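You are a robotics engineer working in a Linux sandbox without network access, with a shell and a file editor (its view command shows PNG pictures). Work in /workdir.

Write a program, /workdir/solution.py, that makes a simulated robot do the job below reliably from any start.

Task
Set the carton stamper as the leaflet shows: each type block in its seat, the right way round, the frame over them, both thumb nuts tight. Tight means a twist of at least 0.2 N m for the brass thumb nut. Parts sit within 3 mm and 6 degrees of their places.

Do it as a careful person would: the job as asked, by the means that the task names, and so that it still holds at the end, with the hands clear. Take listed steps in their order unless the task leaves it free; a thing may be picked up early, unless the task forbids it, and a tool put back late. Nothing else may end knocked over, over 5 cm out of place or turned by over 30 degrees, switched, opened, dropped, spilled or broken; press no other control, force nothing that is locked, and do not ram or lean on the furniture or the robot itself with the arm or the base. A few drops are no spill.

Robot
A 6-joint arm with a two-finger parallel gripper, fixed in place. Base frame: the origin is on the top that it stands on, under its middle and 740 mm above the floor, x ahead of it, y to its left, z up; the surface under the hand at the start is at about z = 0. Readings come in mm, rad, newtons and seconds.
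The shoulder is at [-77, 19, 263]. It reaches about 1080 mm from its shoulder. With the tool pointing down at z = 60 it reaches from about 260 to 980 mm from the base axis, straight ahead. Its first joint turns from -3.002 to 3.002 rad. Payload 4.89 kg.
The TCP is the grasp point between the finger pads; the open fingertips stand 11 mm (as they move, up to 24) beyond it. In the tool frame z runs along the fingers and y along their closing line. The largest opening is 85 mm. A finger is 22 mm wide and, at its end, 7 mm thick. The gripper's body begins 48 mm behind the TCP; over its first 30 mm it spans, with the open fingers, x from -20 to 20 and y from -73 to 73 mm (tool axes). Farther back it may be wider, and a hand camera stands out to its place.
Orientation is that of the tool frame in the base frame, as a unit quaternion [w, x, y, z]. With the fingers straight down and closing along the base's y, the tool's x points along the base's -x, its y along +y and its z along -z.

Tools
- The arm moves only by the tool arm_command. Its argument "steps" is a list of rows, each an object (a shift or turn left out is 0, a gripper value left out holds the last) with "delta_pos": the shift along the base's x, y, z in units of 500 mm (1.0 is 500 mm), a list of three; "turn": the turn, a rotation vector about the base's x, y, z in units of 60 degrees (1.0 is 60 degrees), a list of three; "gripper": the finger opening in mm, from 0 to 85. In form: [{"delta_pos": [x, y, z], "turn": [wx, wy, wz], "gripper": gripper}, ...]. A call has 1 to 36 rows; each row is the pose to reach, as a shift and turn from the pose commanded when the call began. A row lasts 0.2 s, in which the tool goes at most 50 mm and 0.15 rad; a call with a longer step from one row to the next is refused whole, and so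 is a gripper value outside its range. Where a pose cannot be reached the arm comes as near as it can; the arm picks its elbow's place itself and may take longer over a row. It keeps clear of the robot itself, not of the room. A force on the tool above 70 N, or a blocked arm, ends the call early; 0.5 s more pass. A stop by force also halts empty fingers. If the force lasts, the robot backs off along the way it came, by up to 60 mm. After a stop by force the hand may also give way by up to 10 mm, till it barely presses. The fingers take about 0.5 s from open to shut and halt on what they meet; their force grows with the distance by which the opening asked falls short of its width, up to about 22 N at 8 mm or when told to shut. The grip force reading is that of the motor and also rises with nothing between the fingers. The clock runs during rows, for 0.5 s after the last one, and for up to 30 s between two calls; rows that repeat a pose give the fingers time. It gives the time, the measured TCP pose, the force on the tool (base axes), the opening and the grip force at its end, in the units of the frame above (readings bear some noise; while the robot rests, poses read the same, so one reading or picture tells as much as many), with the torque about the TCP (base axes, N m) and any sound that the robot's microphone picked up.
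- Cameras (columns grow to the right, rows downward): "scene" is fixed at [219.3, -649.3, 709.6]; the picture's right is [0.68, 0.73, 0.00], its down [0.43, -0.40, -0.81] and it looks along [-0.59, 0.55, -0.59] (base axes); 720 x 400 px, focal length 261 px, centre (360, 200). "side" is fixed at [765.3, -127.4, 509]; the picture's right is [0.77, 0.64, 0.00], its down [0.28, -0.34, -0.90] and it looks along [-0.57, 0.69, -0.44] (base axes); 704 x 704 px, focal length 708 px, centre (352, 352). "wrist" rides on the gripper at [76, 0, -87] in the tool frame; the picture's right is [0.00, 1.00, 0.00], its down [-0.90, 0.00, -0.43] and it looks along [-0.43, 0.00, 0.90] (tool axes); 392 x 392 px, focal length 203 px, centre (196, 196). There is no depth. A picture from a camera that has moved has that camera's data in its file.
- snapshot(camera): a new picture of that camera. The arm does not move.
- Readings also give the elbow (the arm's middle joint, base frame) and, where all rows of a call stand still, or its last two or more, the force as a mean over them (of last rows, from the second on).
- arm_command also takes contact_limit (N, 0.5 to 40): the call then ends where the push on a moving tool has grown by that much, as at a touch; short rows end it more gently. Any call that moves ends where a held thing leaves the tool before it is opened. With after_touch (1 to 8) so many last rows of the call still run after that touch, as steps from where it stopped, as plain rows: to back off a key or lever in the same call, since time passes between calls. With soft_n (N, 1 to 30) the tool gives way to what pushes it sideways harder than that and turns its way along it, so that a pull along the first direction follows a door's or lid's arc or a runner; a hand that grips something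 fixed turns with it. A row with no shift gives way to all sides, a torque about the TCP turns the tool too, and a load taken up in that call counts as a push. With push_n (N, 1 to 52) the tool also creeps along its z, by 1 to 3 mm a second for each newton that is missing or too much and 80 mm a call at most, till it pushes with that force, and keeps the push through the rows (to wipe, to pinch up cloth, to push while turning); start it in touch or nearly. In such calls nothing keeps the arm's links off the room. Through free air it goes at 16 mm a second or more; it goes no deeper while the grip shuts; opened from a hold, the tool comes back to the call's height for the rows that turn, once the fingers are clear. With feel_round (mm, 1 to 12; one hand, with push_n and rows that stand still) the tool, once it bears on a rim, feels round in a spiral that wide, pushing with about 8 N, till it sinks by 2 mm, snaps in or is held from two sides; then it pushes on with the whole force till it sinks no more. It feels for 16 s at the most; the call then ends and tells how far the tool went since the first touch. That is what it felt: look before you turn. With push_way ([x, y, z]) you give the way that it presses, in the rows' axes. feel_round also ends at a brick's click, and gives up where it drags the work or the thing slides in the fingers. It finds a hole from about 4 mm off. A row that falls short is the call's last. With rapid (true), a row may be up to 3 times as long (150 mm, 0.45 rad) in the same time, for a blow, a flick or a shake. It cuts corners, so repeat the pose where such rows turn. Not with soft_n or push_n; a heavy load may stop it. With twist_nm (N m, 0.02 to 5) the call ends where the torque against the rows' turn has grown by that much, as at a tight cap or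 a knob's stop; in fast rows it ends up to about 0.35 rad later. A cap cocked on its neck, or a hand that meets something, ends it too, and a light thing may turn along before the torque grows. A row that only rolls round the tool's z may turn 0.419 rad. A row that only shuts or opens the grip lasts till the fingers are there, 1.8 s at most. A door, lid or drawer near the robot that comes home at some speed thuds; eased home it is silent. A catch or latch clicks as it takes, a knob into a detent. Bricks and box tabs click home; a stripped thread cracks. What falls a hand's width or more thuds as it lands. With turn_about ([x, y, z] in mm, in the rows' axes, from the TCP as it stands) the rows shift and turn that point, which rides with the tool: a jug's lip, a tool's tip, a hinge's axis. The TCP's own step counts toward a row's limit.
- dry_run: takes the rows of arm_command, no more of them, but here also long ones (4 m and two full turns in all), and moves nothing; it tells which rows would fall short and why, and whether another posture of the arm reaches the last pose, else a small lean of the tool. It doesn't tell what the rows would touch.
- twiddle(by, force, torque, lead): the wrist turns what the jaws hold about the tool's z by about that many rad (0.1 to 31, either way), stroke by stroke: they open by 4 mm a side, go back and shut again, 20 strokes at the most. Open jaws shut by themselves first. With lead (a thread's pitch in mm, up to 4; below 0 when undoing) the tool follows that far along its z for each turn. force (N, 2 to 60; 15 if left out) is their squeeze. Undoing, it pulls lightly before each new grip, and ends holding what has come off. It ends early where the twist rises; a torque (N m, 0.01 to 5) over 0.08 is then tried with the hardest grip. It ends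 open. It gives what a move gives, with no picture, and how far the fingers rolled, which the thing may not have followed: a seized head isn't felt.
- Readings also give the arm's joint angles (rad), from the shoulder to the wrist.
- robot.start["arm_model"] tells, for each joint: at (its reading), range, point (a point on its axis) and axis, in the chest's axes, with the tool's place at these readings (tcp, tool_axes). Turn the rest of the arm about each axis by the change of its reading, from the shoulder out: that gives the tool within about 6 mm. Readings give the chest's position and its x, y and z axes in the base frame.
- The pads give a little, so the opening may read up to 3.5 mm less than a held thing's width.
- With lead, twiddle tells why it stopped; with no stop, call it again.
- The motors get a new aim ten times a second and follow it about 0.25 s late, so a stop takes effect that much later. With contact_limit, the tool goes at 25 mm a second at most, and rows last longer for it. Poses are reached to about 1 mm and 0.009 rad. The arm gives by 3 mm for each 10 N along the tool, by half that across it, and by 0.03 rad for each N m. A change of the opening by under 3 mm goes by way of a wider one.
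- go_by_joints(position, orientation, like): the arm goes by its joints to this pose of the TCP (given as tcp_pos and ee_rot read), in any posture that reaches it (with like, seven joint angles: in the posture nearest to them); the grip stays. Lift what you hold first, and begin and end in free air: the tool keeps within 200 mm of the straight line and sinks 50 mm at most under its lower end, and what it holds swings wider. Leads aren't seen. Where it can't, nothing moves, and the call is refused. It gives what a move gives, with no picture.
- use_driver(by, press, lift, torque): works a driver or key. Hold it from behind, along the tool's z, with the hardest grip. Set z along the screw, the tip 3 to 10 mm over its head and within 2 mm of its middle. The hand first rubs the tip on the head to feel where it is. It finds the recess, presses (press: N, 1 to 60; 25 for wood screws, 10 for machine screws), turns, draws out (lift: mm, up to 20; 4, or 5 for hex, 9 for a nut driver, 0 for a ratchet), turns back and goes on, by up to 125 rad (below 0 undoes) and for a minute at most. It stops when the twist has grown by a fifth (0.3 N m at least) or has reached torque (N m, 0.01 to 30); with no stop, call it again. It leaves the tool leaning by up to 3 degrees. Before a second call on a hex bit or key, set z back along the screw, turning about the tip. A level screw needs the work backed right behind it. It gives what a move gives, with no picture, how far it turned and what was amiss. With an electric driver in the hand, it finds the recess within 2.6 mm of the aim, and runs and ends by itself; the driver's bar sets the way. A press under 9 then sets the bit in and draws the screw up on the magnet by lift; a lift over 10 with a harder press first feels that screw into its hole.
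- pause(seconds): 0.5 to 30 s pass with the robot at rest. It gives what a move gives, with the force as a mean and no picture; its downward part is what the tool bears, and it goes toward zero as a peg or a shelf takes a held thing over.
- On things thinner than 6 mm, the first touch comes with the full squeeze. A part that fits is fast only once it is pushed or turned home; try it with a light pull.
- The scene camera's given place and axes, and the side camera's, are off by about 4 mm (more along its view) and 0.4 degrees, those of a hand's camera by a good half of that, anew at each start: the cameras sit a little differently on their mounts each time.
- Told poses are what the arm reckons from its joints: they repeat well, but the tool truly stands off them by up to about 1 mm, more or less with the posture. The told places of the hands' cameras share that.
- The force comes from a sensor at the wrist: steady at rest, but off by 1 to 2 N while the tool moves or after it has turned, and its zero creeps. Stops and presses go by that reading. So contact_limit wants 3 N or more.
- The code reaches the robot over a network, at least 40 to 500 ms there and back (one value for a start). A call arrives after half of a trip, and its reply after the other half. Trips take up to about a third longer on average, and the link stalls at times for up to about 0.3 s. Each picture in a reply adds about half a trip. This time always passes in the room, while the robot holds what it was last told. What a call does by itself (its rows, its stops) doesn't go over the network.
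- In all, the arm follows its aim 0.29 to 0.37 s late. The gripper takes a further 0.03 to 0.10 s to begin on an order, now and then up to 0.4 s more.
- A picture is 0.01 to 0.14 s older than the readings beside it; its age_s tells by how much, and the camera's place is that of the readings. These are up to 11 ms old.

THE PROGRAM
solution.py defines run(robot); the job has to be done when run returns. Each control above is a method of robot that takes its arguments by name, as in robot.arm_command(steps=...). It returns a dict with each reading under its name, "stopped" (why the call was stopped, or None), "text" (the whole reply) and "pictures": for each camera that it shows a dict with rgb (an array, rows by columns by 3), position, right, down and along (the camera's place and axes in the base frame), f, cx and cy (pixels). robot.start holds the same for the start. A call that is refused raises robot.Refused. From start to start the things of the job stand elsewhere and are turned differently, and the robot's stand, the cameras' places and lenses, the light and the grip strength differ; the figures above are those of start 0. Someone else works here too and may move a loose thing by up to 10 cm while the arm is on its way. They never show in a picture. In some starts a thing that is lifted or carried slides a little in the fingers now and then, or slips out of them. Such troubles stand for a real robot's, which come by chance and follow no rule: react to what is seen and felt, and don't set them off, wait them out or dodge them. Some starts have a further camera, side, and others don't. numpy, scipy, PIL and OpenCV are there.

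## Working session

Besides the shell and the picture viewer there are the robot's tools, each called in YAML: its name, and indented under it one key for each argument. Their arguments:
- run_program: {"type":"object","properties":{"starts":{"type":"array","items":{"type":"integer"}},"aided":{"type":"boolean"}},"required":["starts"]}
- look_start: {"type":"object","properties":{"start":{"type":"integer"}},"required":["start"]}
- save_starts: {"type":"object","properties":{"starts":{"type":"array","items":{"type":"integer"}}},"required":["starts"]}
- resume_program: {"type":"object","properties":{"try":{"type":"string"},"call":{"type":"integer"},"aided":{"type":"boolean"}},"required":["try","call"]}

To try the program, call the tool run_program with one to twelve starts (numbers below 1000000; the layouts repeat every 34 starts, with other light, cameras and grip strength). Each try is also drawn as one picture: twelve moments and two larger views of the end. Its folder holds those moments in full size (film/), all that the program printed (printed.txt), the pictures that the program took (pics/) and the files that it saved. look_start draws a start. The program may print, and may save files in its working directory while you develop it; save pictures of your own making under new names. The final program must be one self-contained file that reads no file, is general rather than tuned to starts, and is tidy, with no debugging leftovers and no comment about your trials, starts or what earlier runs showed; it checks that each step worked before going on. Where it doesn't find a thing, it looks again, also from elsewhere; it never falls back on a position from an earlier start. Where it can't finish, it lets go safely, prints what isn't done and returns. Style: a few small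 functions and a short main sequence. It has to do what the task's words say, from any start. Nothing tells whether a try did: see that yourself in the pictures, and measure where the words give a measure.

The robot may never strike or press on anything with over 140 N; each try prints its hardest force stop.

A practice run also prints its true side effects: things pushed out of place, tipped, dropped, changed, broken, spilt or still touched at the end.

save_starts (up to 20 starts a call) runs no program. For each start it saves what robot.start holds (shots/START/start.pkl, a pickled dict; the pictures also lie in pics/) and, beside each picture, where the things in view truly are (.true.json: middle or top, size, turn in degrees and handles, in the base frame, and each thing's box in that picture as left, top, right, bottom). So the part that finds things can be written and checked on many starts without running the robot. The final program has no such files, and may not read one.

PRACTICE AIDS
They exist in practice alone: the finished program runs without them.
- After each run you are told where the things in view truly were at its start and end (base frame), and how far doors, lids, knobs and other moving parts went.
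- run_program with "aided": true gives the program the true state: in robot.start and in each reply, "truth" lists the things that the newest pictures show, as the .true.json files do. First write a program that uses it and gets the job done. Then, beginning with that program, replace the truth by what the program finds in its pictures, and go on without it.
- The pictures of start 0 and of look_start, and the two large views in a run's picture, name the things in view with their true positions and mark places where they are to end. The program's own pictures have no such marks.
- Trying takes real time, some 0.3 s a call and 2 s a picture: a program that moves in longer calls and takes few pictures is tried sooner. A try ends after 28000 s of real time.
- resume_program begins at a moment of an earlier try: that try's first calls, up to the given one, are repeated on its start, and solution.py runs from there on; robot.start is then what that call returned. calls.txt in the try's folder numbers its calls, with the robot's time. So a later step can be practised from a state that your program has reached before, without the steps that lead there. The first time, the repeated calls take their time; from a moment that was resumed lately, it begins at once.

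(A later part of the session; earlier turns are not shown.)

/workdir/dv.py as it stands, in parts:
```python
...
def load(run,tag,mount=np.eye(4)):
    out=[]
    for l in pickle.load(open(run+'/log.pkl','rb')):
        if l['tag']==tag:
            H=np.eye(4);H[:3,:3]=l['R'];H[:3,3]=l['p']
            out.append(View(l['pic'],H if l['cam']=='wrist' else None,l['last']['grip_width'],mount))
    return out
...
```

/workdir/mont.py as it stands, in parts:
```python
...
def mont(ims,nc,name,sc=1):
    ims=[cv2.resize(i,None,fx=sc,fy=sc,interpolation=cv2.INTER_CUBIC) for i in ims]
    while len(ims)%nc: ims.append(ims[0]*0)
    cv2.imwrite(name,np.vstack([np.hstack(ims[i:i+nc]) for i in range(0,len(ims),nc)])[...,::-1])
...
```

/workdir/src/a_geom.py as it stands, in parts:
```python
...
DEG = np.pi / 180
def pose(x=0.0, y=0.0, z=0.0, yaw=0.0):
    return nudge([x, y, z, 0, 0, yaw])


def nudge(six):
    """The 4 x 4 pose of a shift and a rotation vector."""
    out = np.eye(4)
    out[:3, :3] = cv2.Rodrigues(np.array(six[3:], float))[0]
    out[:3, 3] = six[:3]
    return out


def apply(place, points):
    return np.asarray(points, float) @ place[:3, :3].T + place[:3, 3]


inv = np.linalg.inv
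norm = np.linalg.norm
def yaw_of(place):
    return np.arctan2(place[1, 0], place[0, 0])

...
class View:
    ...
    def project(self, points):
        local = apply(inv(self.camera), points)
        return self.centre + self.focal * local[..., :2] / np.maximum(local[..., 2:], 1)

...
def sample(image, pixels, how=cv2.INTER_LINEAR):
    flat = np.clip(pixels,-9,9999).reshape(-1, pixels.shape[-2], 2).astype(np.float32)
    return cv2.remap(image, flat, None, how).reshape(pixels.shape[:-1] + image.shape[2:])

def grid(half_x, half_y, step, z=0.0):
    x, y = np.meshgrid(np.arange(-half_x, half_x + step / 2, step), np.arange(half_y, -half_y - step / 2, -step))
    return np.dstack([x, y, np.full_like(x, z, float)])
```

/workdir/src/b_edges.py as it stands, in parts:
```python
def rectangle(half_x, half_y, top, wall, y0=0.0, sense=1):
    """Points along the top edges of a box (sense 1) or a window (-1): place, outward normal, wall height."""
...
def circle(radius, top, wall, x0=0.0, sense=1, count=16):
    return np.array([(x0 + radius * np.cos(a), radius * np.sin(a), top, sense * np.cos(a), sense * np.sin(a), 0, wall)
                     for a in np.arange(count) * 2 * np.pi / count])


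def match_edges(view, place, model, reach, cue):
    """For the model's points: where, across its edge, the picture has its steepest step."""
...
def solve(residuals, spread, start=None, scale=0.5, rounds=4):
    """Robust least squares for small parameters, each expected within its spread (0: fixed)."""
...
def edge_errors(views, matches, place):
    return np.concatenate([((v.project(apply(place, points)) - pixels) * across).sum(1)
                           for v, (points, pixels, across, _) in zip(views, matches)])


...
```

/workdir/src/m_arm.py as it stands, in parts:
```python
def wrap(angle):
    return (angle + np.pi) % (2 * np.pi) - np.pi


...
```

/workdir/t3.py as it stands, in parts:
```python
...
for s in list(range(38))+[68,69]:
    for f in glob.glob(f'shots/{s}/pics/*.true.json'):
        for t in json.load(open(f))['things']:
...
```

```bash
cd /workdir && cat dv.py mont.py t1.py proto_common.py proto.py; ls runs | tail -30
```

```text
import glob,pickle
for f in sorted(glob.glob('/workdir/src/*.py')): exec(open(f).read())
from mont import mont
def load(run,tag,mount=np.eye(4)):
    out=[]
    for l in pickle.load(open(run+'/log.pkl','rb')):
        if l['tag']==tag:
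            H=np.eye(4);H[:3,:3]=l['R'];H[:3,3]=l['p']
            out.append(View(l['pic'],H if l['cam']=='wrist' else None,l['last']['grip_width'],mount))
    return out
def draw(v,T,M,sc=2):
    im=cv2.resize(v.rgb.clip(0,255).astype(np.uint8),None,fx=sc,fy=sc,interpolation=cv2.INTER_CUBIC)
    for p in v.project(apply(T,M[:,:3])): cv2.circle(im,tuple(int(x) for x in (p+.5)*sc),0,(255,0,0),-1)
    return im
def desc(T):
    e=Rotation.from_matrix(T[:3,:3]).as_euler('ZYX',degrees=True)
    return f'{T[:3,3].round(2)} yaw {e[0]:.2f} pitch {e[1]:.2f} roll {e[2]:.2f}'
np.set_printoptions(suppress=True,linewidth=200)
import pickle,sys,numpy as np,cv2
def mont(ims,nc,name,sc=1):
    ims=[cv2.resize(i,None,fx=sc,fy=sc,interpolation=cv2.INTER_CUBIC) for i in ims]
    while len(ims)%nc: ims.append(ims[0]*0)
    cv2.imwrite(name,np.vstack([np.hstack(ims[i:i+nc]) for i in range(0,len(ims),nc)])[...,::-1])
if __name__=='__main__':
    L=pickle.load(open(sys.argv[1]+'/log.pkl','rb'))
    ims=[l['pic']['rgb'][:int(sys.argv[5]) if len(sys.argv)>5 else None] for l in L if l['tag'].startswith(sys.argv[2])]
    mont(ims,int(sys.argv[3]),'v/'+sys.argv[2]+'.png',float(sys.argv[4]))
exec(open('src/a_geom.py').read())
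import pickle
def load(run,tag):
    out=[]
    for l in pickle.load(open(run+'/log.pkl','rb')):
        if l['tag']==tag:
            H=np.eye(4);H[:3,:3]=l['R'];H[:3,3]=l['p']
            out.append(View(l['pic'],H if l['cam']=='wrist' else None,l['last']['grip_width']))
    return out
def rect(hx,hy,top,bot,cy=0,sgn=1,step=4):
    rows=[]
    for s in (-1,1):
        rows+=[(x,cy+s*hy,top,0,s*sgn,bot) for x in np.linspace(-hx+3,hx-3,int(2*hx/step))]
        rows+=[(s*hx,cy+y,top,s*sgn,0,bot) for y in np.linspace(-hy+3,hy-3,int(2*hy/step))]
    return np.array(rows,float)
def match(v,T,M,reach):
    P=M[:,:3].copy(); N=np.c_[M[:,3:5],0*M[:,0]]
    eye=(inv(T)@v.camera)[:3,3]
    facing=((eye-P)*N).sum(1)>0
    P[facing,2]=M[facing,5]
    uv=v.project(apply(T,P)); t=v.project(apply(T,P+np.cross([0,0,1],N)))-uv; t/=norm(t,axis=1)[:,None]
    n=np.c_[-t[:,1],t[:,0]]
    s=np.arange(-reach-1,reach+1.01,.25)
    px=uv[:,None,None]+s[None,:,None,None]*n[:,None,None]+np.array([-2,-1,0,1,2])[None,None,:,None]*t[:,None,None]
    img=v.rgb@np.float32([1,0,-.6])
    prof=sample(img,px.reshape(len(P),-1,2),cv2.INTER_CUBIC).reshape(px.shape[:3]).mean(2)
    ok=sample(v.clear,px.reshape(len(P),-1,2)).min(1)>.99
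    g=ndimage.gaussian_filter1d(prof,2.5,axis=1,order=1,mode='nearest')*4
    k=g[:,1:-1].argmax(1)+1; i=np.arange(len(k)); a,b,c=g[i,k-1],g[i,k],g[i,k+1]
    off=s[k]+.25*np.clip(.5*(a-c)/(a-2*b+c-1e-9),-1,1)
    ok&=(b>6)&~facing
    return P[ok],(uv+off[:,None]*n)[ok],n[ok]
from scipy.optimize import least_squares
def calib(V,T):
    M=rect(105,62,12,0); mount=np.zeros(6)
    for reach in (8,4,3):
        ms=[match(v,T,M,reach) for v in V]
        def res(x):
            out=[]
            for v,(P,uv,n) in zip(V,ms):
                v.camera=v.told@nudge(x[3:9])
                out.append(((v.project(apply(T@pose(x[0],x[1],0,x[2]),P))-uv)*n).sum(1))
            return out
        r=least_squares(lambda x:np.concatenate(res(x)),np.r_[0,0,0,mount],loss='cauchy',f_scale=.5,x_scale=[1,1,.01,1,1,1,.01,.01,.01])
        e=res(r.x); T=T@pose(r.x[0],r.x[1],0,r.x[2]); mount=r.x[3:]
        print(T[:2,3].round(2),yaw_of(T)/DEG,mount[:3].round(2),(mount[3:]/DEG).round(2),[(len(x),round(float(np.median(abs(x))),2)) for x in e])
    return T,nudge(mount)
if __name__=='__main__':
    V=load('runs/003_start0','plate'); calib(V,pose(235,474,0,162*DEG))
    V=load('runs/006_start0','plate'); T,mt=calib(V,pose(235,474,0,162*DEG))
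    pickle.dump(mt,open('mount0.pkl','wb'))
    G=grid(110,66,.2,19)
    ims=[sample(V[i].rgb,V[i].project(apply(T,G)),cv2.INTER_CUBIC) for i in (3,5)]
    F=load('runs/004_start0','frame')[0]; F.camera=F.told@mt
    ims[1]=sample(F.rgb,F.project(apply(pose(164,211,0,89*DEG),grid(110,66,.2,22))),cv2.INTER_CUBIC)
    ims[0]*=1.5
    for im in ims:
        for x in range(-110,111,10):
            for y in range(-60,61,10): cv2.circle(im,(int((x+110)*5),int((66-y)*5)),1,(255,0,0),-1)
    cv2.imwrite('v/r.png',np.vstack(ims).clip(0,255)[...,::-1].astype(np.uint8))
import pickle
np.set_printoptions(suppress=True,linewidth=200,precision=2)
def desc(T):
    e=Rotation.from_matrix(T[:3,:3]).as_euler('ZYX',degrees=True)
    return f'{T[:3,3].round(1)} y{e[0]:.1f} p{e[1]:.1f} r{e[2]:.1f}'
def run(robot):
    a=Arm(robot); a.mount=nudge([-.09,.19,-2.63,.0013,-.0011,-.0017])
    try: go(a,robot)
    finally: pickle.dump(LOG,open('log.pkl','wb'))
def side(a,tag='s'):
    rep=a.robot.snapshot(camera='side'); LOG.append(dict(tag=tag,cam='side',pic=rep['pictures']['side'],p=a.hand[:3,3],R=a.hand[:3,:3],last=dict(grip_width=0)))
def tr(a,name): return [(t['centre'],t['yaw'],t['tilt']) for t in a.last.get('truth',[]) if name in t['name']]
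PL=pose(235,474.6,0,161.9*DEG)
o=rectangle(103,50,0,0)
FRAME=np.vstack([o[abs(o[:,0])>34],rectangle(72.5,14.75,0,0,26,-1),rectangle(72.5,14.75,0,0,-26,-1),circle(3.5,0,0,89,-1),circle(3.5,0,0,-89,-1)])
def go(a,robot):
    a.mount=np.eye(4)
    TH={}
    def look(tag):
        a.look(tag)
        for t in LOG[-1]['truth']+robot.start['truth']: TH[t['name'],round(t['centre'][0]/25),round(t['centre'][1]/25)]=t
    x,y,_=a.hand[:3,3]
    a.move(downward(x,y,420,0)); a.grip(0); f=a.last['finger_force']; a.grip(85)
    k=min(1,500/np.hypot(x,y))
    for yaw in (0,90,180,270):
        h=downward(x*k,y*k,420,yaw*DEG)
        if abs(a.wrist_angle(h))>2.9: h=downward(x*k,y*k,420,(yaw+30)*DEG)
        a.move(h); look('pan')
    get=lambda n:[t for t in TH.values() if n in t['name']]
    p=get('plate')[0]; x,y,_=p['centre']; az=np.arctan2(y,x)
    for yaw in (120,30,-60,-150):
        a.move(downward(x,y,330,az+yaw*DEG)); look('over')
    for yaw,z,dx,dy in ((-120,150,40,0),(-120,120,40,50),(0,120,40,0),(120,120,40,-50),(60,150,90,0)):
        a.move(pose(x,y,0,az+yaw*DEG)@downward(dx,dy,z,0)); look('cal')
    for t in get('block')+get('nut')+get('frame'):
        x,y,_=t['centre']; az=np.arctan2(y,x); yaw=az
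        if 'block' in t['name']: yaw=min((t['yaw']*DEG,t['yaw']*DEG+np.pi),key=lambda w:abs(wrap(w-2.5)))
        if x<30: a.move(raised(a.aim,320-a.aim[2,3])); a.move(downward(x,y,320,yaw))
        hs=((76,110),(0,85)) if 'block' in t['name'] else ((76,80),(15,110)) if 'nut' in t['name'] else ((60,130),)
        for dx,z in hs:
            if not a.move(pose(x,y,0,yaw)@downward(dx,0,z,0),grip=38): print('short',t['name'],dx)
            look(t['name'])
        a.move(raised(a.aim,(320 if x<30 else 120)-a.aim[2,3]))
        if x<30: a.move(downward(*p['centre'][:2],320,yaw))
    LOG.append(dict(tag='truth',truth=list(TH.values())))
    print(f,a.last['time_s'])
003_start0
004_start0
005_start0
006_start0
007_start0
008_start0
009_start0
010_start0
011_start0
012_start0
013_start1
013_start10
013_start11
013_start13
013_start14
013_start19
013_start21
013_start22
013_start24
013_start25
013_start33
013_start6
```

```bash
cd /workdir && cat > t5.py <<'E'
exec(open('dv.py').read())
ims=[]
for s in (1,6,22,33):
    L=pickle.load(open(f'runs/013_start{s}/log.pkl','rb'))
    ims+=[l['pic']['rgb'][:280] for l in L if l['tag']=='over']
mont(ims,4,'v/a.png',1)
L=pickle.load(open(f'runs/013_start1/log.pkl','rb'))
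for t in L[-1]['truth']: print(t['name'],t['centre'],t['yaw'],t.get('tilt'),t.get('size'))
print([l['tag'] for l in L])
E
python3 t5.py
```

```text
steel stamp plate [205.0, 448.0, 19.0] -15.0 0 [210.0, 124.0, 37.0]
arrows block [-50.0, 728.0, 16.0] -21.0 0 [55.0, 36.0, 31.0]
letter t block [254.0, 664.0, 21.0] 90.0 0 [26.0, 36.0, 31.0]
letter o block [188.0, 616.0, 21.0] 90.0 0 [26.0, 36.0, 31.0]
letter l block [188.0, 760.0, 21.0] 90.0 0 [26.0, 36.0, 31.0]
figure five block [254.0, 616.0, 21.0] 90.0 0 [26.0, 36.0, 31.0]
figure three block [188.0, 712.0, 21.0] 90.0 0 [26.0, 36.0, 31.0]
figure seven block [254.0, 760.0, 21.0] 90.0 0 [26.0, 36.0, 31.0]
figure two block [122.0, 616.0, 21.0] 90.0 0 [26.0, 36.0, 31.0]
figure four block [254.0, 712.0, 21.0] 90.0 0 [26.0, 36.0, 31.0]
silver clamping frame [159.0, 213.0, 27.0] 90.0 0 [206.0, 108.0, 17.0]
brass thumb nut [389.0, 207.0, 7.0] -49.0 0 [26.0, 26.0, 13.0]
brass thumb nut [400.0, 311.0, 7.0] 134.0 0 [26.0, 26.0, 13.0]
figure one block [188.0, 664.0, 21.0] 90.0 0 [26.0, 36.0, 31.0]
carton stamper leaflet [-93.0, 368.0, 133.0] 102.0 0 [420.0, 193.0, 265.0]
wooden parts board [197.0, 214.0, 9.0] 90.0 0 [212.0, 190.0, 18.0]
wooden type tray [188.0, 688.0, 6.0] 90.0 0 [206.0, 214.0, 12.0]
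thermal printer [188.0, 975.0, 68.0] 90.0 0 [125.0, 180.0, 136.0]
['pan', 'pan', 'pan', 'pan', 'over', 'over', 'over', 'over', 'cal', 'cal', 'cal', 'cal', 'cal', 'arrows block', 'arrows block', 'letter t block', 'letter t block', 'letter o block', 'letter o block', 'letter l block', 'letter l block', 'figure five block', 'figure five block', 'figure three block', 'figure three block', 'figure seven block', 'figure seven block', 'figure two block', 'figure two block', 'figure four block', 'figure four block', 'figure one block', 'figure one block', 'brass thumb nut', 'brass thumb nut', 'brass thumb nut', 'brass thumb nut', 'silver clamping frame', 'truth']
```

View /workdir/v/a.png

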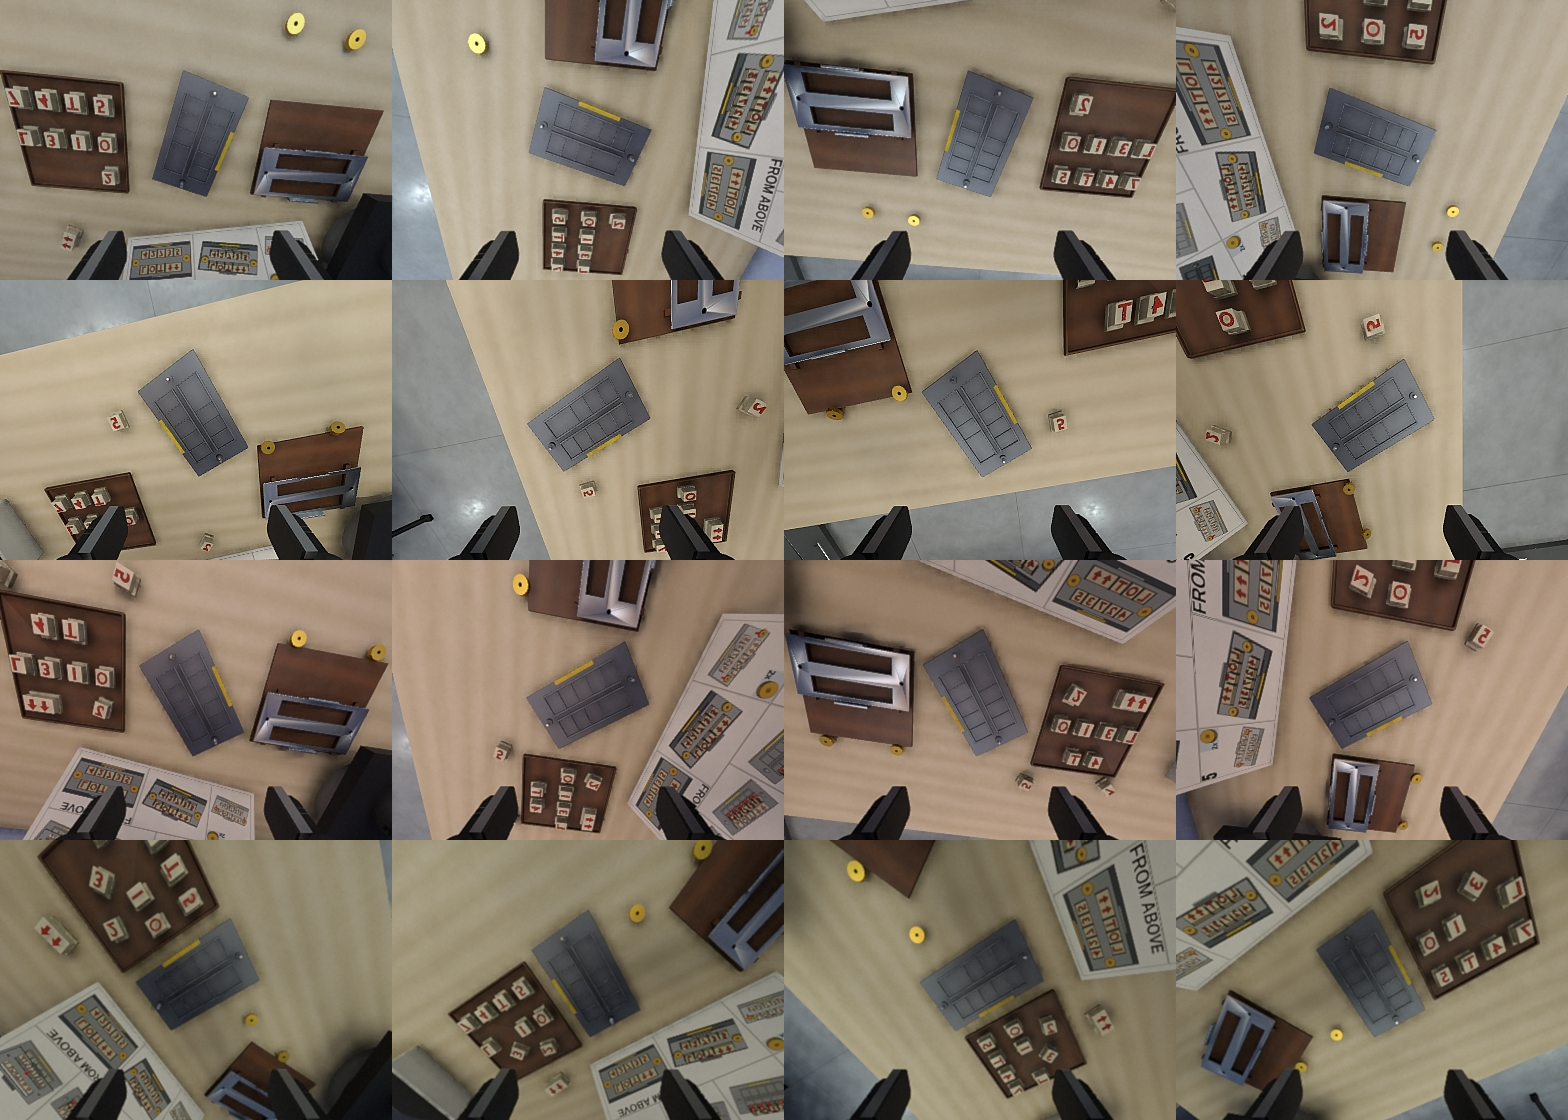

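```bash
cd /workdir && cat > t5.py <<'E'
exec(open('dv.py').read())
ims=[]
for s in (11,14,19,33):
    L=pickle.load(open(f'runs/013_start{s}/log.pkl','rb'))
    ims+=[l['pic']['rgb'][:280] for l in L if l['tag']=='pan']
mont(ims,4,'v/a.png',1)
ims=[]
for s in (11,14,19,33):
    L=pickle.load(open(f'runs/013_start{s}/log.pkl','rb'))
    ims+=[l['pic']['rgb'][:280] for l in L if 'five' in l['tag']][:2]
    ims+=[l['pic']['rgb'][:280] for l in L if 'nut' in l['tag']][:2]
mont(ims,4,'v/b.png',1)
E
python3 t5.py
```

```text
(no output)
```

View /workdir/v/a.png

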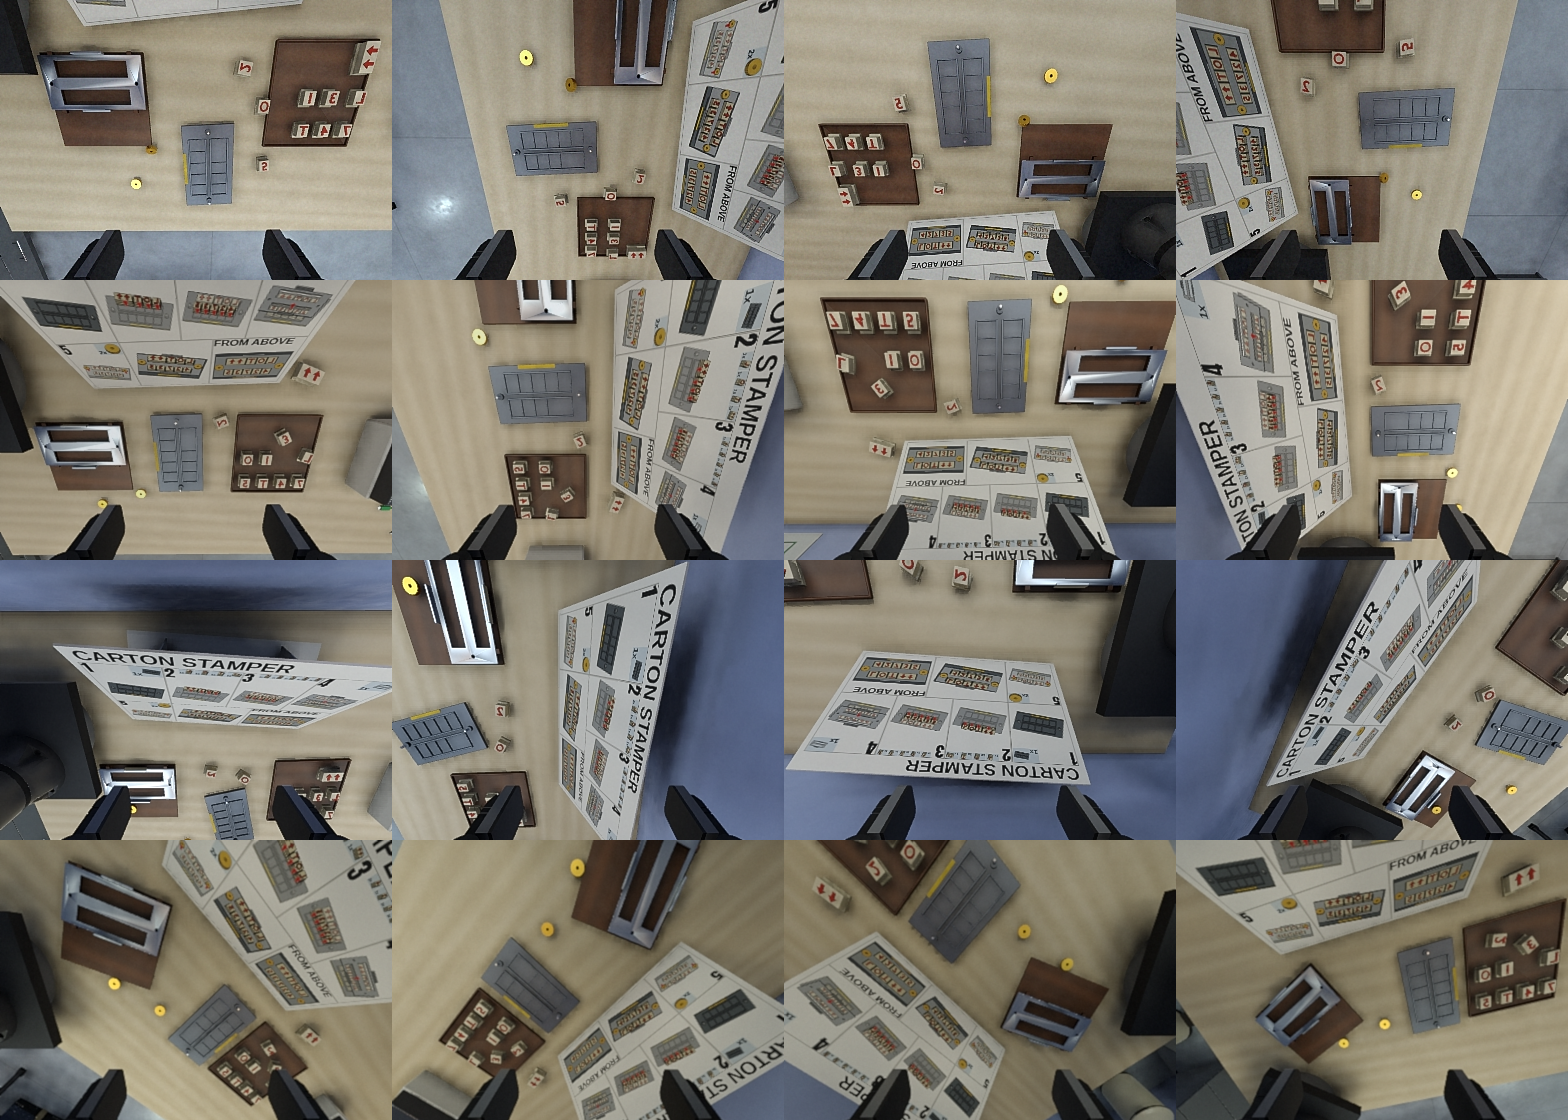

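View /workdir/v/b.png

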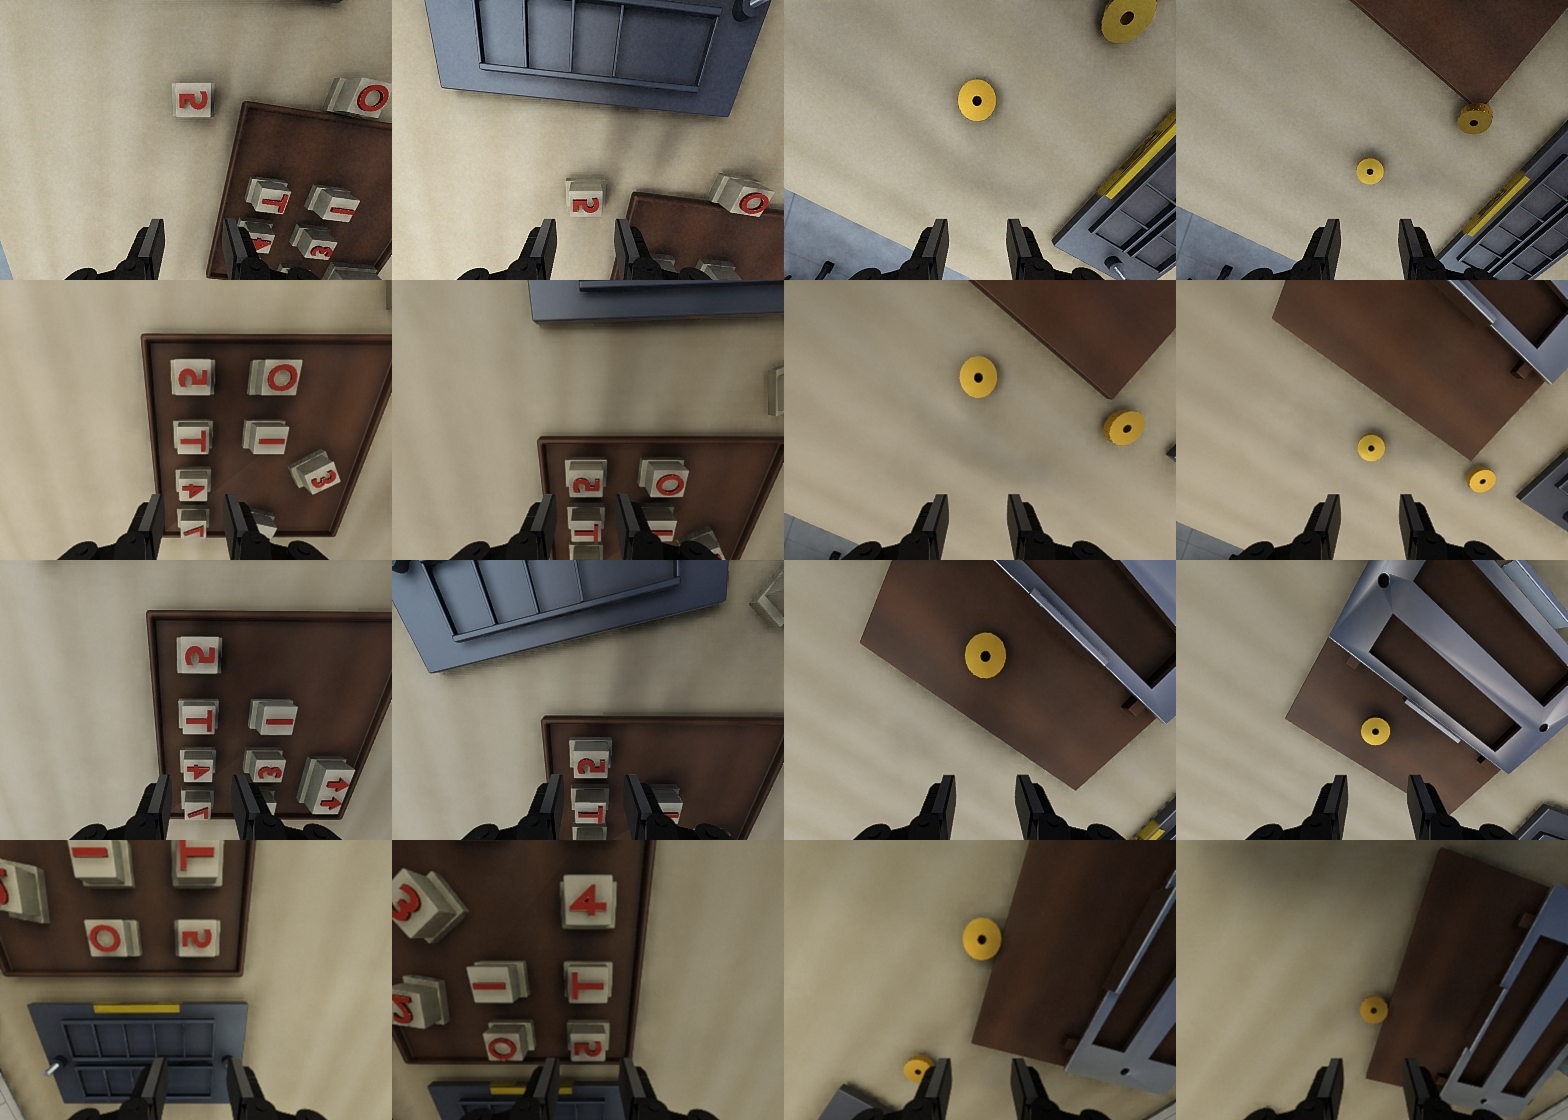

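```bash
cd /workdir && cat > t6.py <<'E'
exec(open('dv.py').read())
STARTS=(1,6,11,14,19,22,24,25,33,21,13,10)
OUT=rectangle(105,62,12,12)
def truth(s): return pickle.load(open(f'runs/013_start{s}/log.pkl','rb'))[-1]['truth']
def far(v,T,M): return M[(((inv(T)@v.camera)[:3,3]-M[:,:3])*M[:,3:6]).sum(1)<0]
def calibrate(views,plate,only_far):
    x=np.zeros(12)
    for reach in (8,4,2,2):
        ms=[match_edges(v,plate@nudge(x[:6]),far(v,plate,OUT) if only_far else OUT,reach,CUE) for v in views]
        def res(x):
            for v in views: v.camera=v.told@nudge(x[6:])
            return edge_errors(views,ms,plate@nudge(x[:6]))
        x=solve(res,[9,9,0,0,0,.1,3,3,4,.01,.01,.01],x,reach/4); e=res(x)
    return plate@nudge(x[:6]),x[6:],e
if __name__=='__main__':
  MT={}
  for s in STARTS:
    t=[t for t in truth(s) if 'plate' in t['name']][0]
    for of in (1,0):
        CUE=np.array([1,0,-.6])
        V=load(f'runs/013_start{s}','cal')
        P,m,e=calibrate(V,pose(*t['centre'][:2],0,t['yaw']*DEG),of)
        print(s,(P[:2,3]-t['centre'][:2]).round(2),round(wrap(yaw_of(P)-t['yaw']*DEG)/DEG,2),m[:3].round(2),(m[3:]/DEG).round(2),len(e),np.median(abs(e)).round(2),V[0].focal)
        if of: MT[s]=(nudge(m),P)
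  pickle.dump(MT,open('mounts.pkl','wb'))
E
python3 t6.py
```

```text
1 [1.55 0.57] 0.36 [-2.04 -0.45  2.28] [0.15 0.13 0.18] 874 0.16 203.3
1 [1.55 0.57] 0.36 [-2.04 -0.45  2.28] [0.15 0.13 0.18] 874 0.16 203.3
6 [0.27 0.04] -0.09 [-0.56  1.12 -1.91] [-0.06 -0.1   0.5 ] 900 0.08 203.3
6 [0.27 0.04] -0.09 [-0.56  1.12 -1.91] [-0.06 -0.1   0.5 ] 900 0.08 203.3
11 [-0.69 -0.03] -0.4 [ 1.02 -0.84 -2.98] [0.1  0.25 0.02] 921 0.08 203.3
11 [-0.69 -0.03] -0.4 [ 1.02 -0.84 -2.98] [0.1  0.25 0.02] 921 0.08 203.3
14 [ 0.28 -0.13] 0.44 [ 1.04  1.9  -3.66] [-0.07  0.12  0.18] 900 0.13 203.3
14 [ 0.28 -0.13] 0.44 [ 1.04  1.9  -3.66] [-0.07  0.12  0.18] 900 0.13 203.3
19 [-0.25 -0.  ] 0.08 [-3.93  1.59 -0.09] [-0.13  0.06 -0.01] 904 0.12 203.3
19 [-0.25 -0.  ] 0.08 [-3.93  1.59 -0.09] [-0.13  0.06 -0.01] 904 0.12 203.3
22 [-0.16  0.17] -0.46 [ 0.07  0.21 -2.84] [-0.25  0.16 -0.09] 925 0.12 203.3
22 [-0.16  0.17] -0.46 [ 0.07  0.21 -2.84] [-0.25  0.16 -0.09] 925 0.12 203.3
24 [-0.32  0.54] 0.04 [-3.69  0.51 -1.28] [-0.4  -0.1   0.03] 814 0.1 203.3
24 [-0.33  0.51] 0.06 [-3.91  0.29 -1.34] [-0.45 -0.05  0.03] 861 0.1 203.3
25 [0.61 0.99] 0.05 [0.   0.06 0.56] [-0.31 -0.15  0.1 ] 847 0.13 203.3
25 [0.61 0.99] 0.05 [0.   0.06 0.56] [-0.31 -0.15  0.1 ] 847 0.13 203.3
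33 [ 0.12 -0.18] 0.0 [-0.12 -0.62 -1.07] [-0.22 -0.46  0.33] 845 0.1 203.3
33 [ 0.12 -0.18] 0.0 [-0.12 -0.62 -1.07] [-0.22 -0.46  0.33] 845 0.1 203.3
21 [ 0.54 -0.83] 0.46 [ 0.11  0.16 -1.4 ] [ 0.08  0.02 -0.06] 886 0.11 203.3
21 [ 0.54 -0.83] 0.46 [ 0.11  0.16 -1.4 ] [ 0.08  0.02 -0.06] 886 0.11 203.3
13 [1.2  0.18] -0.71 [1.4  1.27 1.31] [-0.13 -0.35  0.47] 868 0.12 203.3
13 [1.2  0.18] -0.71 [1.4  1.27 1.31] [-0.13 -0.35  0.47] 868 0.12 203.3
10 [-0.15 -0.02] -0.12 [ 0.97  1.92 -5.11] [-0.2   0.29  0.13] 862 0.14 203.3
10 [-0.15 -0.02] -0.12 [ 0.97  1.92 -5.11] [-0.2   0.29  0.13] 862 0.14 203.3
```

```bash
cd /workdir && cat > t7.py <<'E'
exec(open('dv.py').read())
from t6 import STARTS,truth
MT=pickle.load(open('mounts.pkl','rb'))
names=['letter l','letter o','letter t','figure four','figure two','figure seven','figure three','figure five','figure one','arrows']
res=[];AV={}
for n in names:
    hx=30 if n=='arrows' else 15
    ps=[]
    for s in STARTS:
        if s==33 or (s==22 and n=='letter l'): continue
        t=[t for t in truth(s) if n in t['name']][0]
        v=load(f'runs/013_start{s}',n+' block',MT[s][0])[0]
        z0=5 if t['centre'][2]>19 else 0
        T=pose(*t['centre'][:2],z0+31,t['yaw']*DEG)
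        ps.append(sample(v.rgb,v.project(apply(T,grid(hx,18,.1))),cv2.INTER_CUBIC))
    red=lambda p:(p@np.float32([1,-2,1]))
    m=np.mean(ps,0)
    for it in range(3):
        W=[]
        for p in ps:
            try: W.append(cv2.findTransformECC(red(m),red(p),np.eye(2,3,dtype=np.float32),cv2.MOTION_EUCLIDEAN))
            except Exception as e: W.append((0,None))
        m=np.mean([cv2.warpAffine(p,w,p.shape[1::-1],flags=cv2.WARP_INVERSE_MAP|cv2.INTER_LINEAR,borderMode=cv2.BORDER_REPLICATE) for p,(c,w) in zip(ps,W) if c>.7],0)
    print(n,[round(c,2) for c,w in W])
    AV[n]=m
    im=(m*1.3).clip(0,255).astype(np.uint8)[:360,:int(hx*20)].copy()
    for x in range(-hx+1 if hx==15 else -hx,hx,2):
        for y in range(-18,18,2): cv2.circle(im,((x+hx)*10,(18-y)*10),2 if x==0 or y==0 else 1,(0,0,255),-1)
    res.append(im)
pickle.dump(AV,open('avg.pkl','wb'))
cv2.imwrite('v/a.png',np.vstack([np.hstack(res[:4]),np.hstack(res[4:8]),np.hstack([res[8],res[9],res[0]*0])])[...,::-1])
E
python3 t7.py
```

```text
letter l [1.0, 1.0, 0.99, 1.0, 1.0, 1.0, 0.99, 1.0, 1.0, 0.99]
letter o [1.0, 1.0, 0.98, 1.0, 0.99, 0.99, 0.99, 0.99, 0.99, 1.0, 0.99]
letter t [1.0, 1.0, 0.99, 1.0, 1.0, 0.99, 0.99, 0.99, 1.0, 1.0, 0.99]
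figure four [1.0, 1.0, 0.99, 1.0, 1.0, 0.99, 1.0, 0.98, 1.0, 1.0, 0.99]
figure two [0.99, 0.99, 0.99, 1.0, 1.0, 1.0, 0.99, 0.99, 0.98, 1.0, 0.99]
figure seven [1.0, 1.0, 0.99, 1.0, 1.0, 0.97, 0.98, 0.99, 1.0, 1.0, 0.99]
figure three [1.0, 1.0, 0.99, 0.99, 1.0, 0.99, 1.0, 0.99, 1.0, 1.0, 0.99]
figure five [0.99, 0.99, 0.99, 0.98, 0.98, 1.0, 0.99, 0.99, 1.0, 0.99, 0.99]
figure one [1.0, 1.0, 0.99, 1.0, 1.0, 0.98, 0.99, 0.99, 1.0, 1.0, 0.99]
arrows [0.99, 1.0, 0.99, 0.99, 1.0, 1.0, 0.99, 0.99, 0.99, 0.98, 0.99]
```

View /workdir/v/a.png

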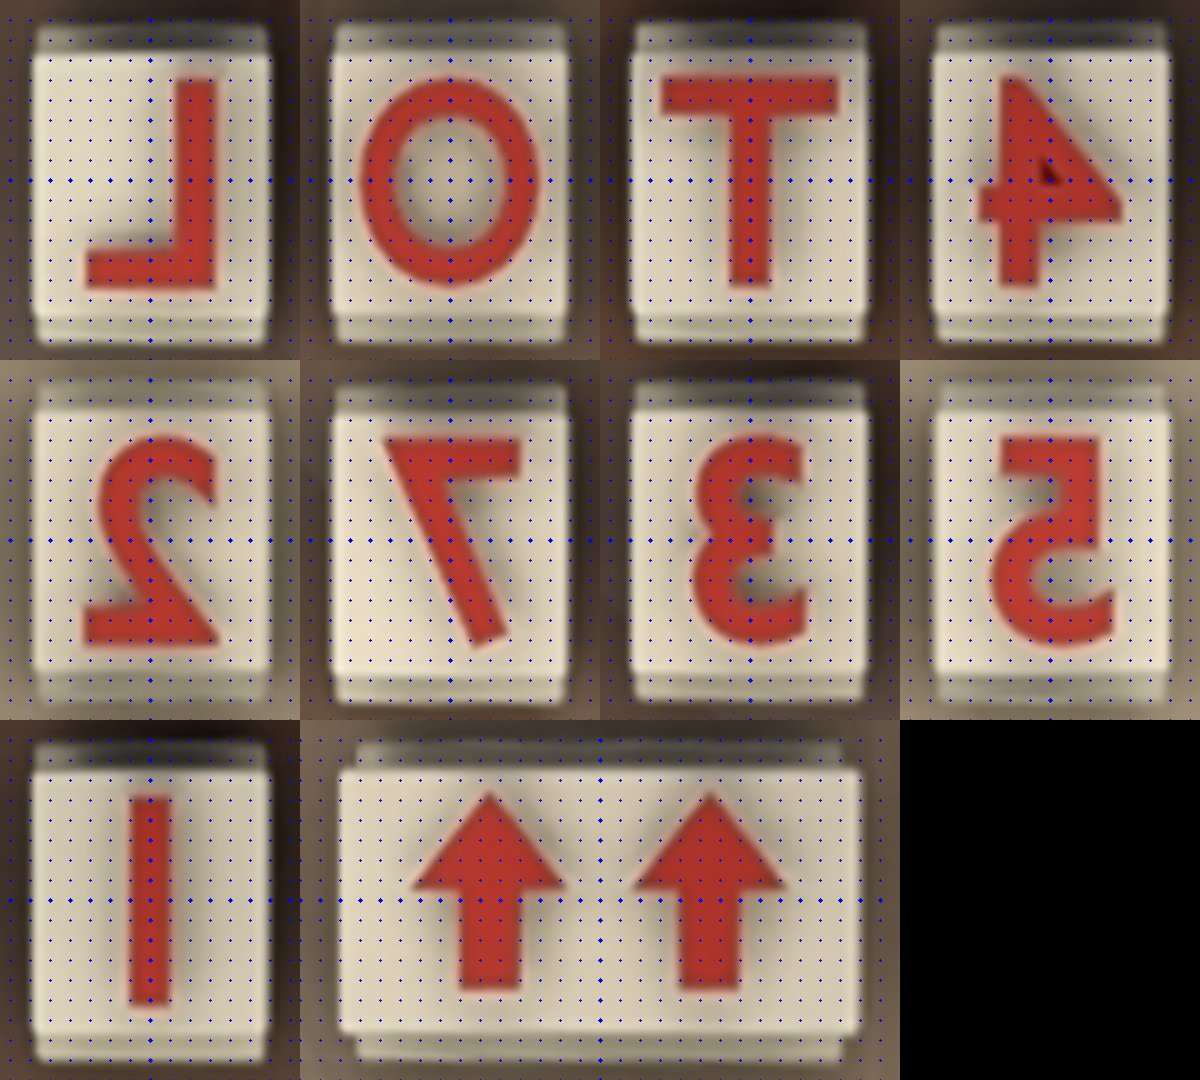

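```bash
cd /workdir && cat > t8.py <<'E'
exec(open('dv.py').read())
AV=pickle.load(open('avg.pkl','rb'))
for n,m in AV.items():
    r=m@np.float32([1,-2,1]); th=(np.percentile(r,95)+np.percentile(r,30))/2
    cs,_=cv2.findContours((r>th).astype(np.uint8),cv2.RETR_LIST,cv2.CHAIN_APPROX_NONE)
    cs=[c for c in cs if cv2.contourArea(c)>100]
    al=np.vstack(cs)[:,0]; c0=(al.min(0)+al.max(0))/2
    print(n,(al.max(0)-al.min(0)+1)/10,' / '.join(' '.join(f'{int(round((x-c0[0])/2.5))},{int(round((c0[1]-y)/2.5))}' for x,y in cv2.approxPolyDP(c,4,True)[:,0]) for c in cs))
import json
for s in range(34):
    T={}
    for f in glob.glob(f'shots/{s}/pics/*.true.json'):
        d=json.load(open(f)); d=d if isinstance(d,list) else d.get('things',d)
        for t in d: T[t['name'],round(t['centre'][0])]=t
    T=list(T.values())
    pr=[t for t in T if 'printer' in t['name']]; pl=[t for t in T if 'plate' in t['name']][0]
    parts=[t for t in T if any(k in t['name'] for k in('block','nut','frame'))]
    dp=None
    if pr:
        p=pr[0]; P=inv(pose(*p['centre'],p['yaw']*DEG))
        dp=round(min(norm(np.maximum(abs(apply(P,t['centre'])[:2])-np.array(p['size'][:2])/2,0)) for t in parts))
    print(s,'printer',dp,'plate',pl['centre'][:2],'far',round(max(norm(np.subtract(t['centre'],pl['centre'])) for t in parts)),'r',[round(f(norm(t['centre'][:2]) for t in parts if 'block' in t['name'])) for f in (min,max)],[t['name'] for t in T if not any(k in t['name'] for k in('block','nut','frame','printer','plate','leaflet','board','tray'))])
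E
python3 t8.py
```

```text
letter l [13.1 21.2] 24,41 14,42 10,37 8,-24 4,-26 -23,-27 -26,-32 -24,-41 18,-42 24,-39 26,36
letter o [17.7 20.7] -4,26 7,26 14,21 21,12 22,4 22,-8 18,-16 11,-24 2,-26 -12,-23 -19,-14 -22,-4 -22,7 -18,16 -13,22 / -4,41 -15,38 -27,28 -34,12 -35,-5 -32,-19 -22,-33 -11,-40 4,-41 18,-36 28,-26 34,-10 35,4 31,20 22,33 10,40
letter t [17.6 21.2] -31,41 -35,36 -33,28 -13,27 -8,22 -8,-37 -5,-41 5,-41 8,-35 9,23 13,26 32,28 35,31 35,38 28,42
figure four [14.  20.8] -15,41 -19,36 -20,3 -27,-3 -28,-11 -21,-19 -19,-39 -9,-41 -5,-37 -2,-17 23,-15 27,-13 28,-9 -3,32
figure two [13.1 20.9] 16,40 -4,40 -12,35 -18,26 -20,18 -19,6 -5,-23 -8,-26 -24,-28 -26,-35 -22,-41 22,-42 26,-39 24,-33 3,-5 -4,9 -3,18 4,25 12,25 22,18 25,20 25,32
figure seven [13.2 20.7] -24,40 -26,34 3,-31 8,-40 14,-40 19,-36 19,-32 -2,22 1,24 23,26 26,31 26,38 21,41
figure three [11.1 20.9] 0,42 -12,37 -19,28 -21,16 -17,1 -21,-8 -22,-20 -14,-35 -4,-41 6,-42 20,-36 22,-26 20,-22 2,-26 -5,-21 -4,-12 6,-6 9,-1 8,7 -3,14 -4,19 2,25 18,25 20,34 14,40
figure five [12.1 20.9] -17,41 -20,37 -19,29 0,26 3,19 1,14 -11,8 -20,-1 -24,-11 -23,-24 -18,-32 -8,-40 1,-42 16,-40 23,-34 23,-24 20,-22 9,-26 0,-25 -7,-20 -8,-12 0,-4 15,-3 18,0 18,39 13,42
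figure one [ 4.5 21.4] -3,43 -8,36 -9,-35 -6,-41 3,-43 8,-37 8,37 6,42
arrows [35.2 18.9] 43,38 24,15 18,5 32,-2 35,-36 50,-38 55,-32 57,-1 60,2 69,3 70,7 51,33 / -45,38 -68,10 -70,4 -57,0 -54,-36 -38,-38 -33,-33 -31,-2 -28,2 -18,3 -17,6 -38,34
0 printer None plate [235.0, 474.0] far 303 r [628, 829] []
1 printer None plate [205.0, 448.0] far 379 r [628, 801] []
2 printer None plate [220.0, 450.0] far 380 r [478, 879] []
3 printer None plate [183.0, 438.0] far 387 r [628, 855] []
4 printer None plate [217.0, 452.0] far 381 r [533, 813] []
5 printer None plate [255.0, 439.0] far 394 r [645, 802] []
6 printer None plate [371.0, 432.0] far 408 r [469, 813] []
7 printer None plate [312.0, 448.0] far 364 r [382, 807] []
8 printer None plate [160.0, 445.0] far 359 r [610, 812] []
9 printer None plate [221.0, 432.0] far 329 r [564, 807] []
10 printer None plate [220.0, 450.0] far 325 r [438, 809] []
11 printer None plate [350.0, 455.0] far 387 r [540, 802] []
12 printer None plate [271.0, 457.0] far 315 r [480, 805] []
13 printer None plate [192.0, 418.0] far 392 r [549, 807] []
14 printer None plate [192.0, 451.0] far 345 r [565, 811] []
15 printer None plate [221.0, 451.0] far 363 r [631, 865] []
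16 printer None plate [191.0, 458.0] far 323 r [635, 809] []
17 printer None plate [317.0, 452.0] far 343 r [545, 802] []
18 printer None plate [272.0, 445.0] far 347 r [658, 840] []
19 printer None plate [301.0, 484.0] far 311 r [433, 816] []
20 printer None plate [267.0, 456.0] far 335 r [648, 822] []
21 printer None plate [379.0, 492.0] far 447 r [645, 802] []
22 printer None plate [172.0, 446.0] far 364 r [637, 841] []
23 printer None plate [242.0, 453.0] far 344 r [661, 817] []
24 printer None plate [246.0, 456.0] far 359 r [628, 836] []
25 printer None plate [218.0, 449.0] far 325 r [553, 823] []
26 printer None plate [277.0, 466.0] far 310 r [628, 804] []
27 printer None plate [213.0, 456.0] far 322 r [480, 802] []
28 printer None plate [387.0, 472.0] far 376 r [582, 828] []
29 printer None plate [296.0, 444.0] far 349 r [551, 802] []
30 printer None plate [272.0, 445.0] far 333 r [626, 830] []
31 printer None plate [309.0, 479.0] far 318 r [433, 807] []
32 printer None plate [329.0, 443.0] far 358 r [477, 863] []
33 printer None plate [140.0, 494.0] far 335 r [598, 772] []
```

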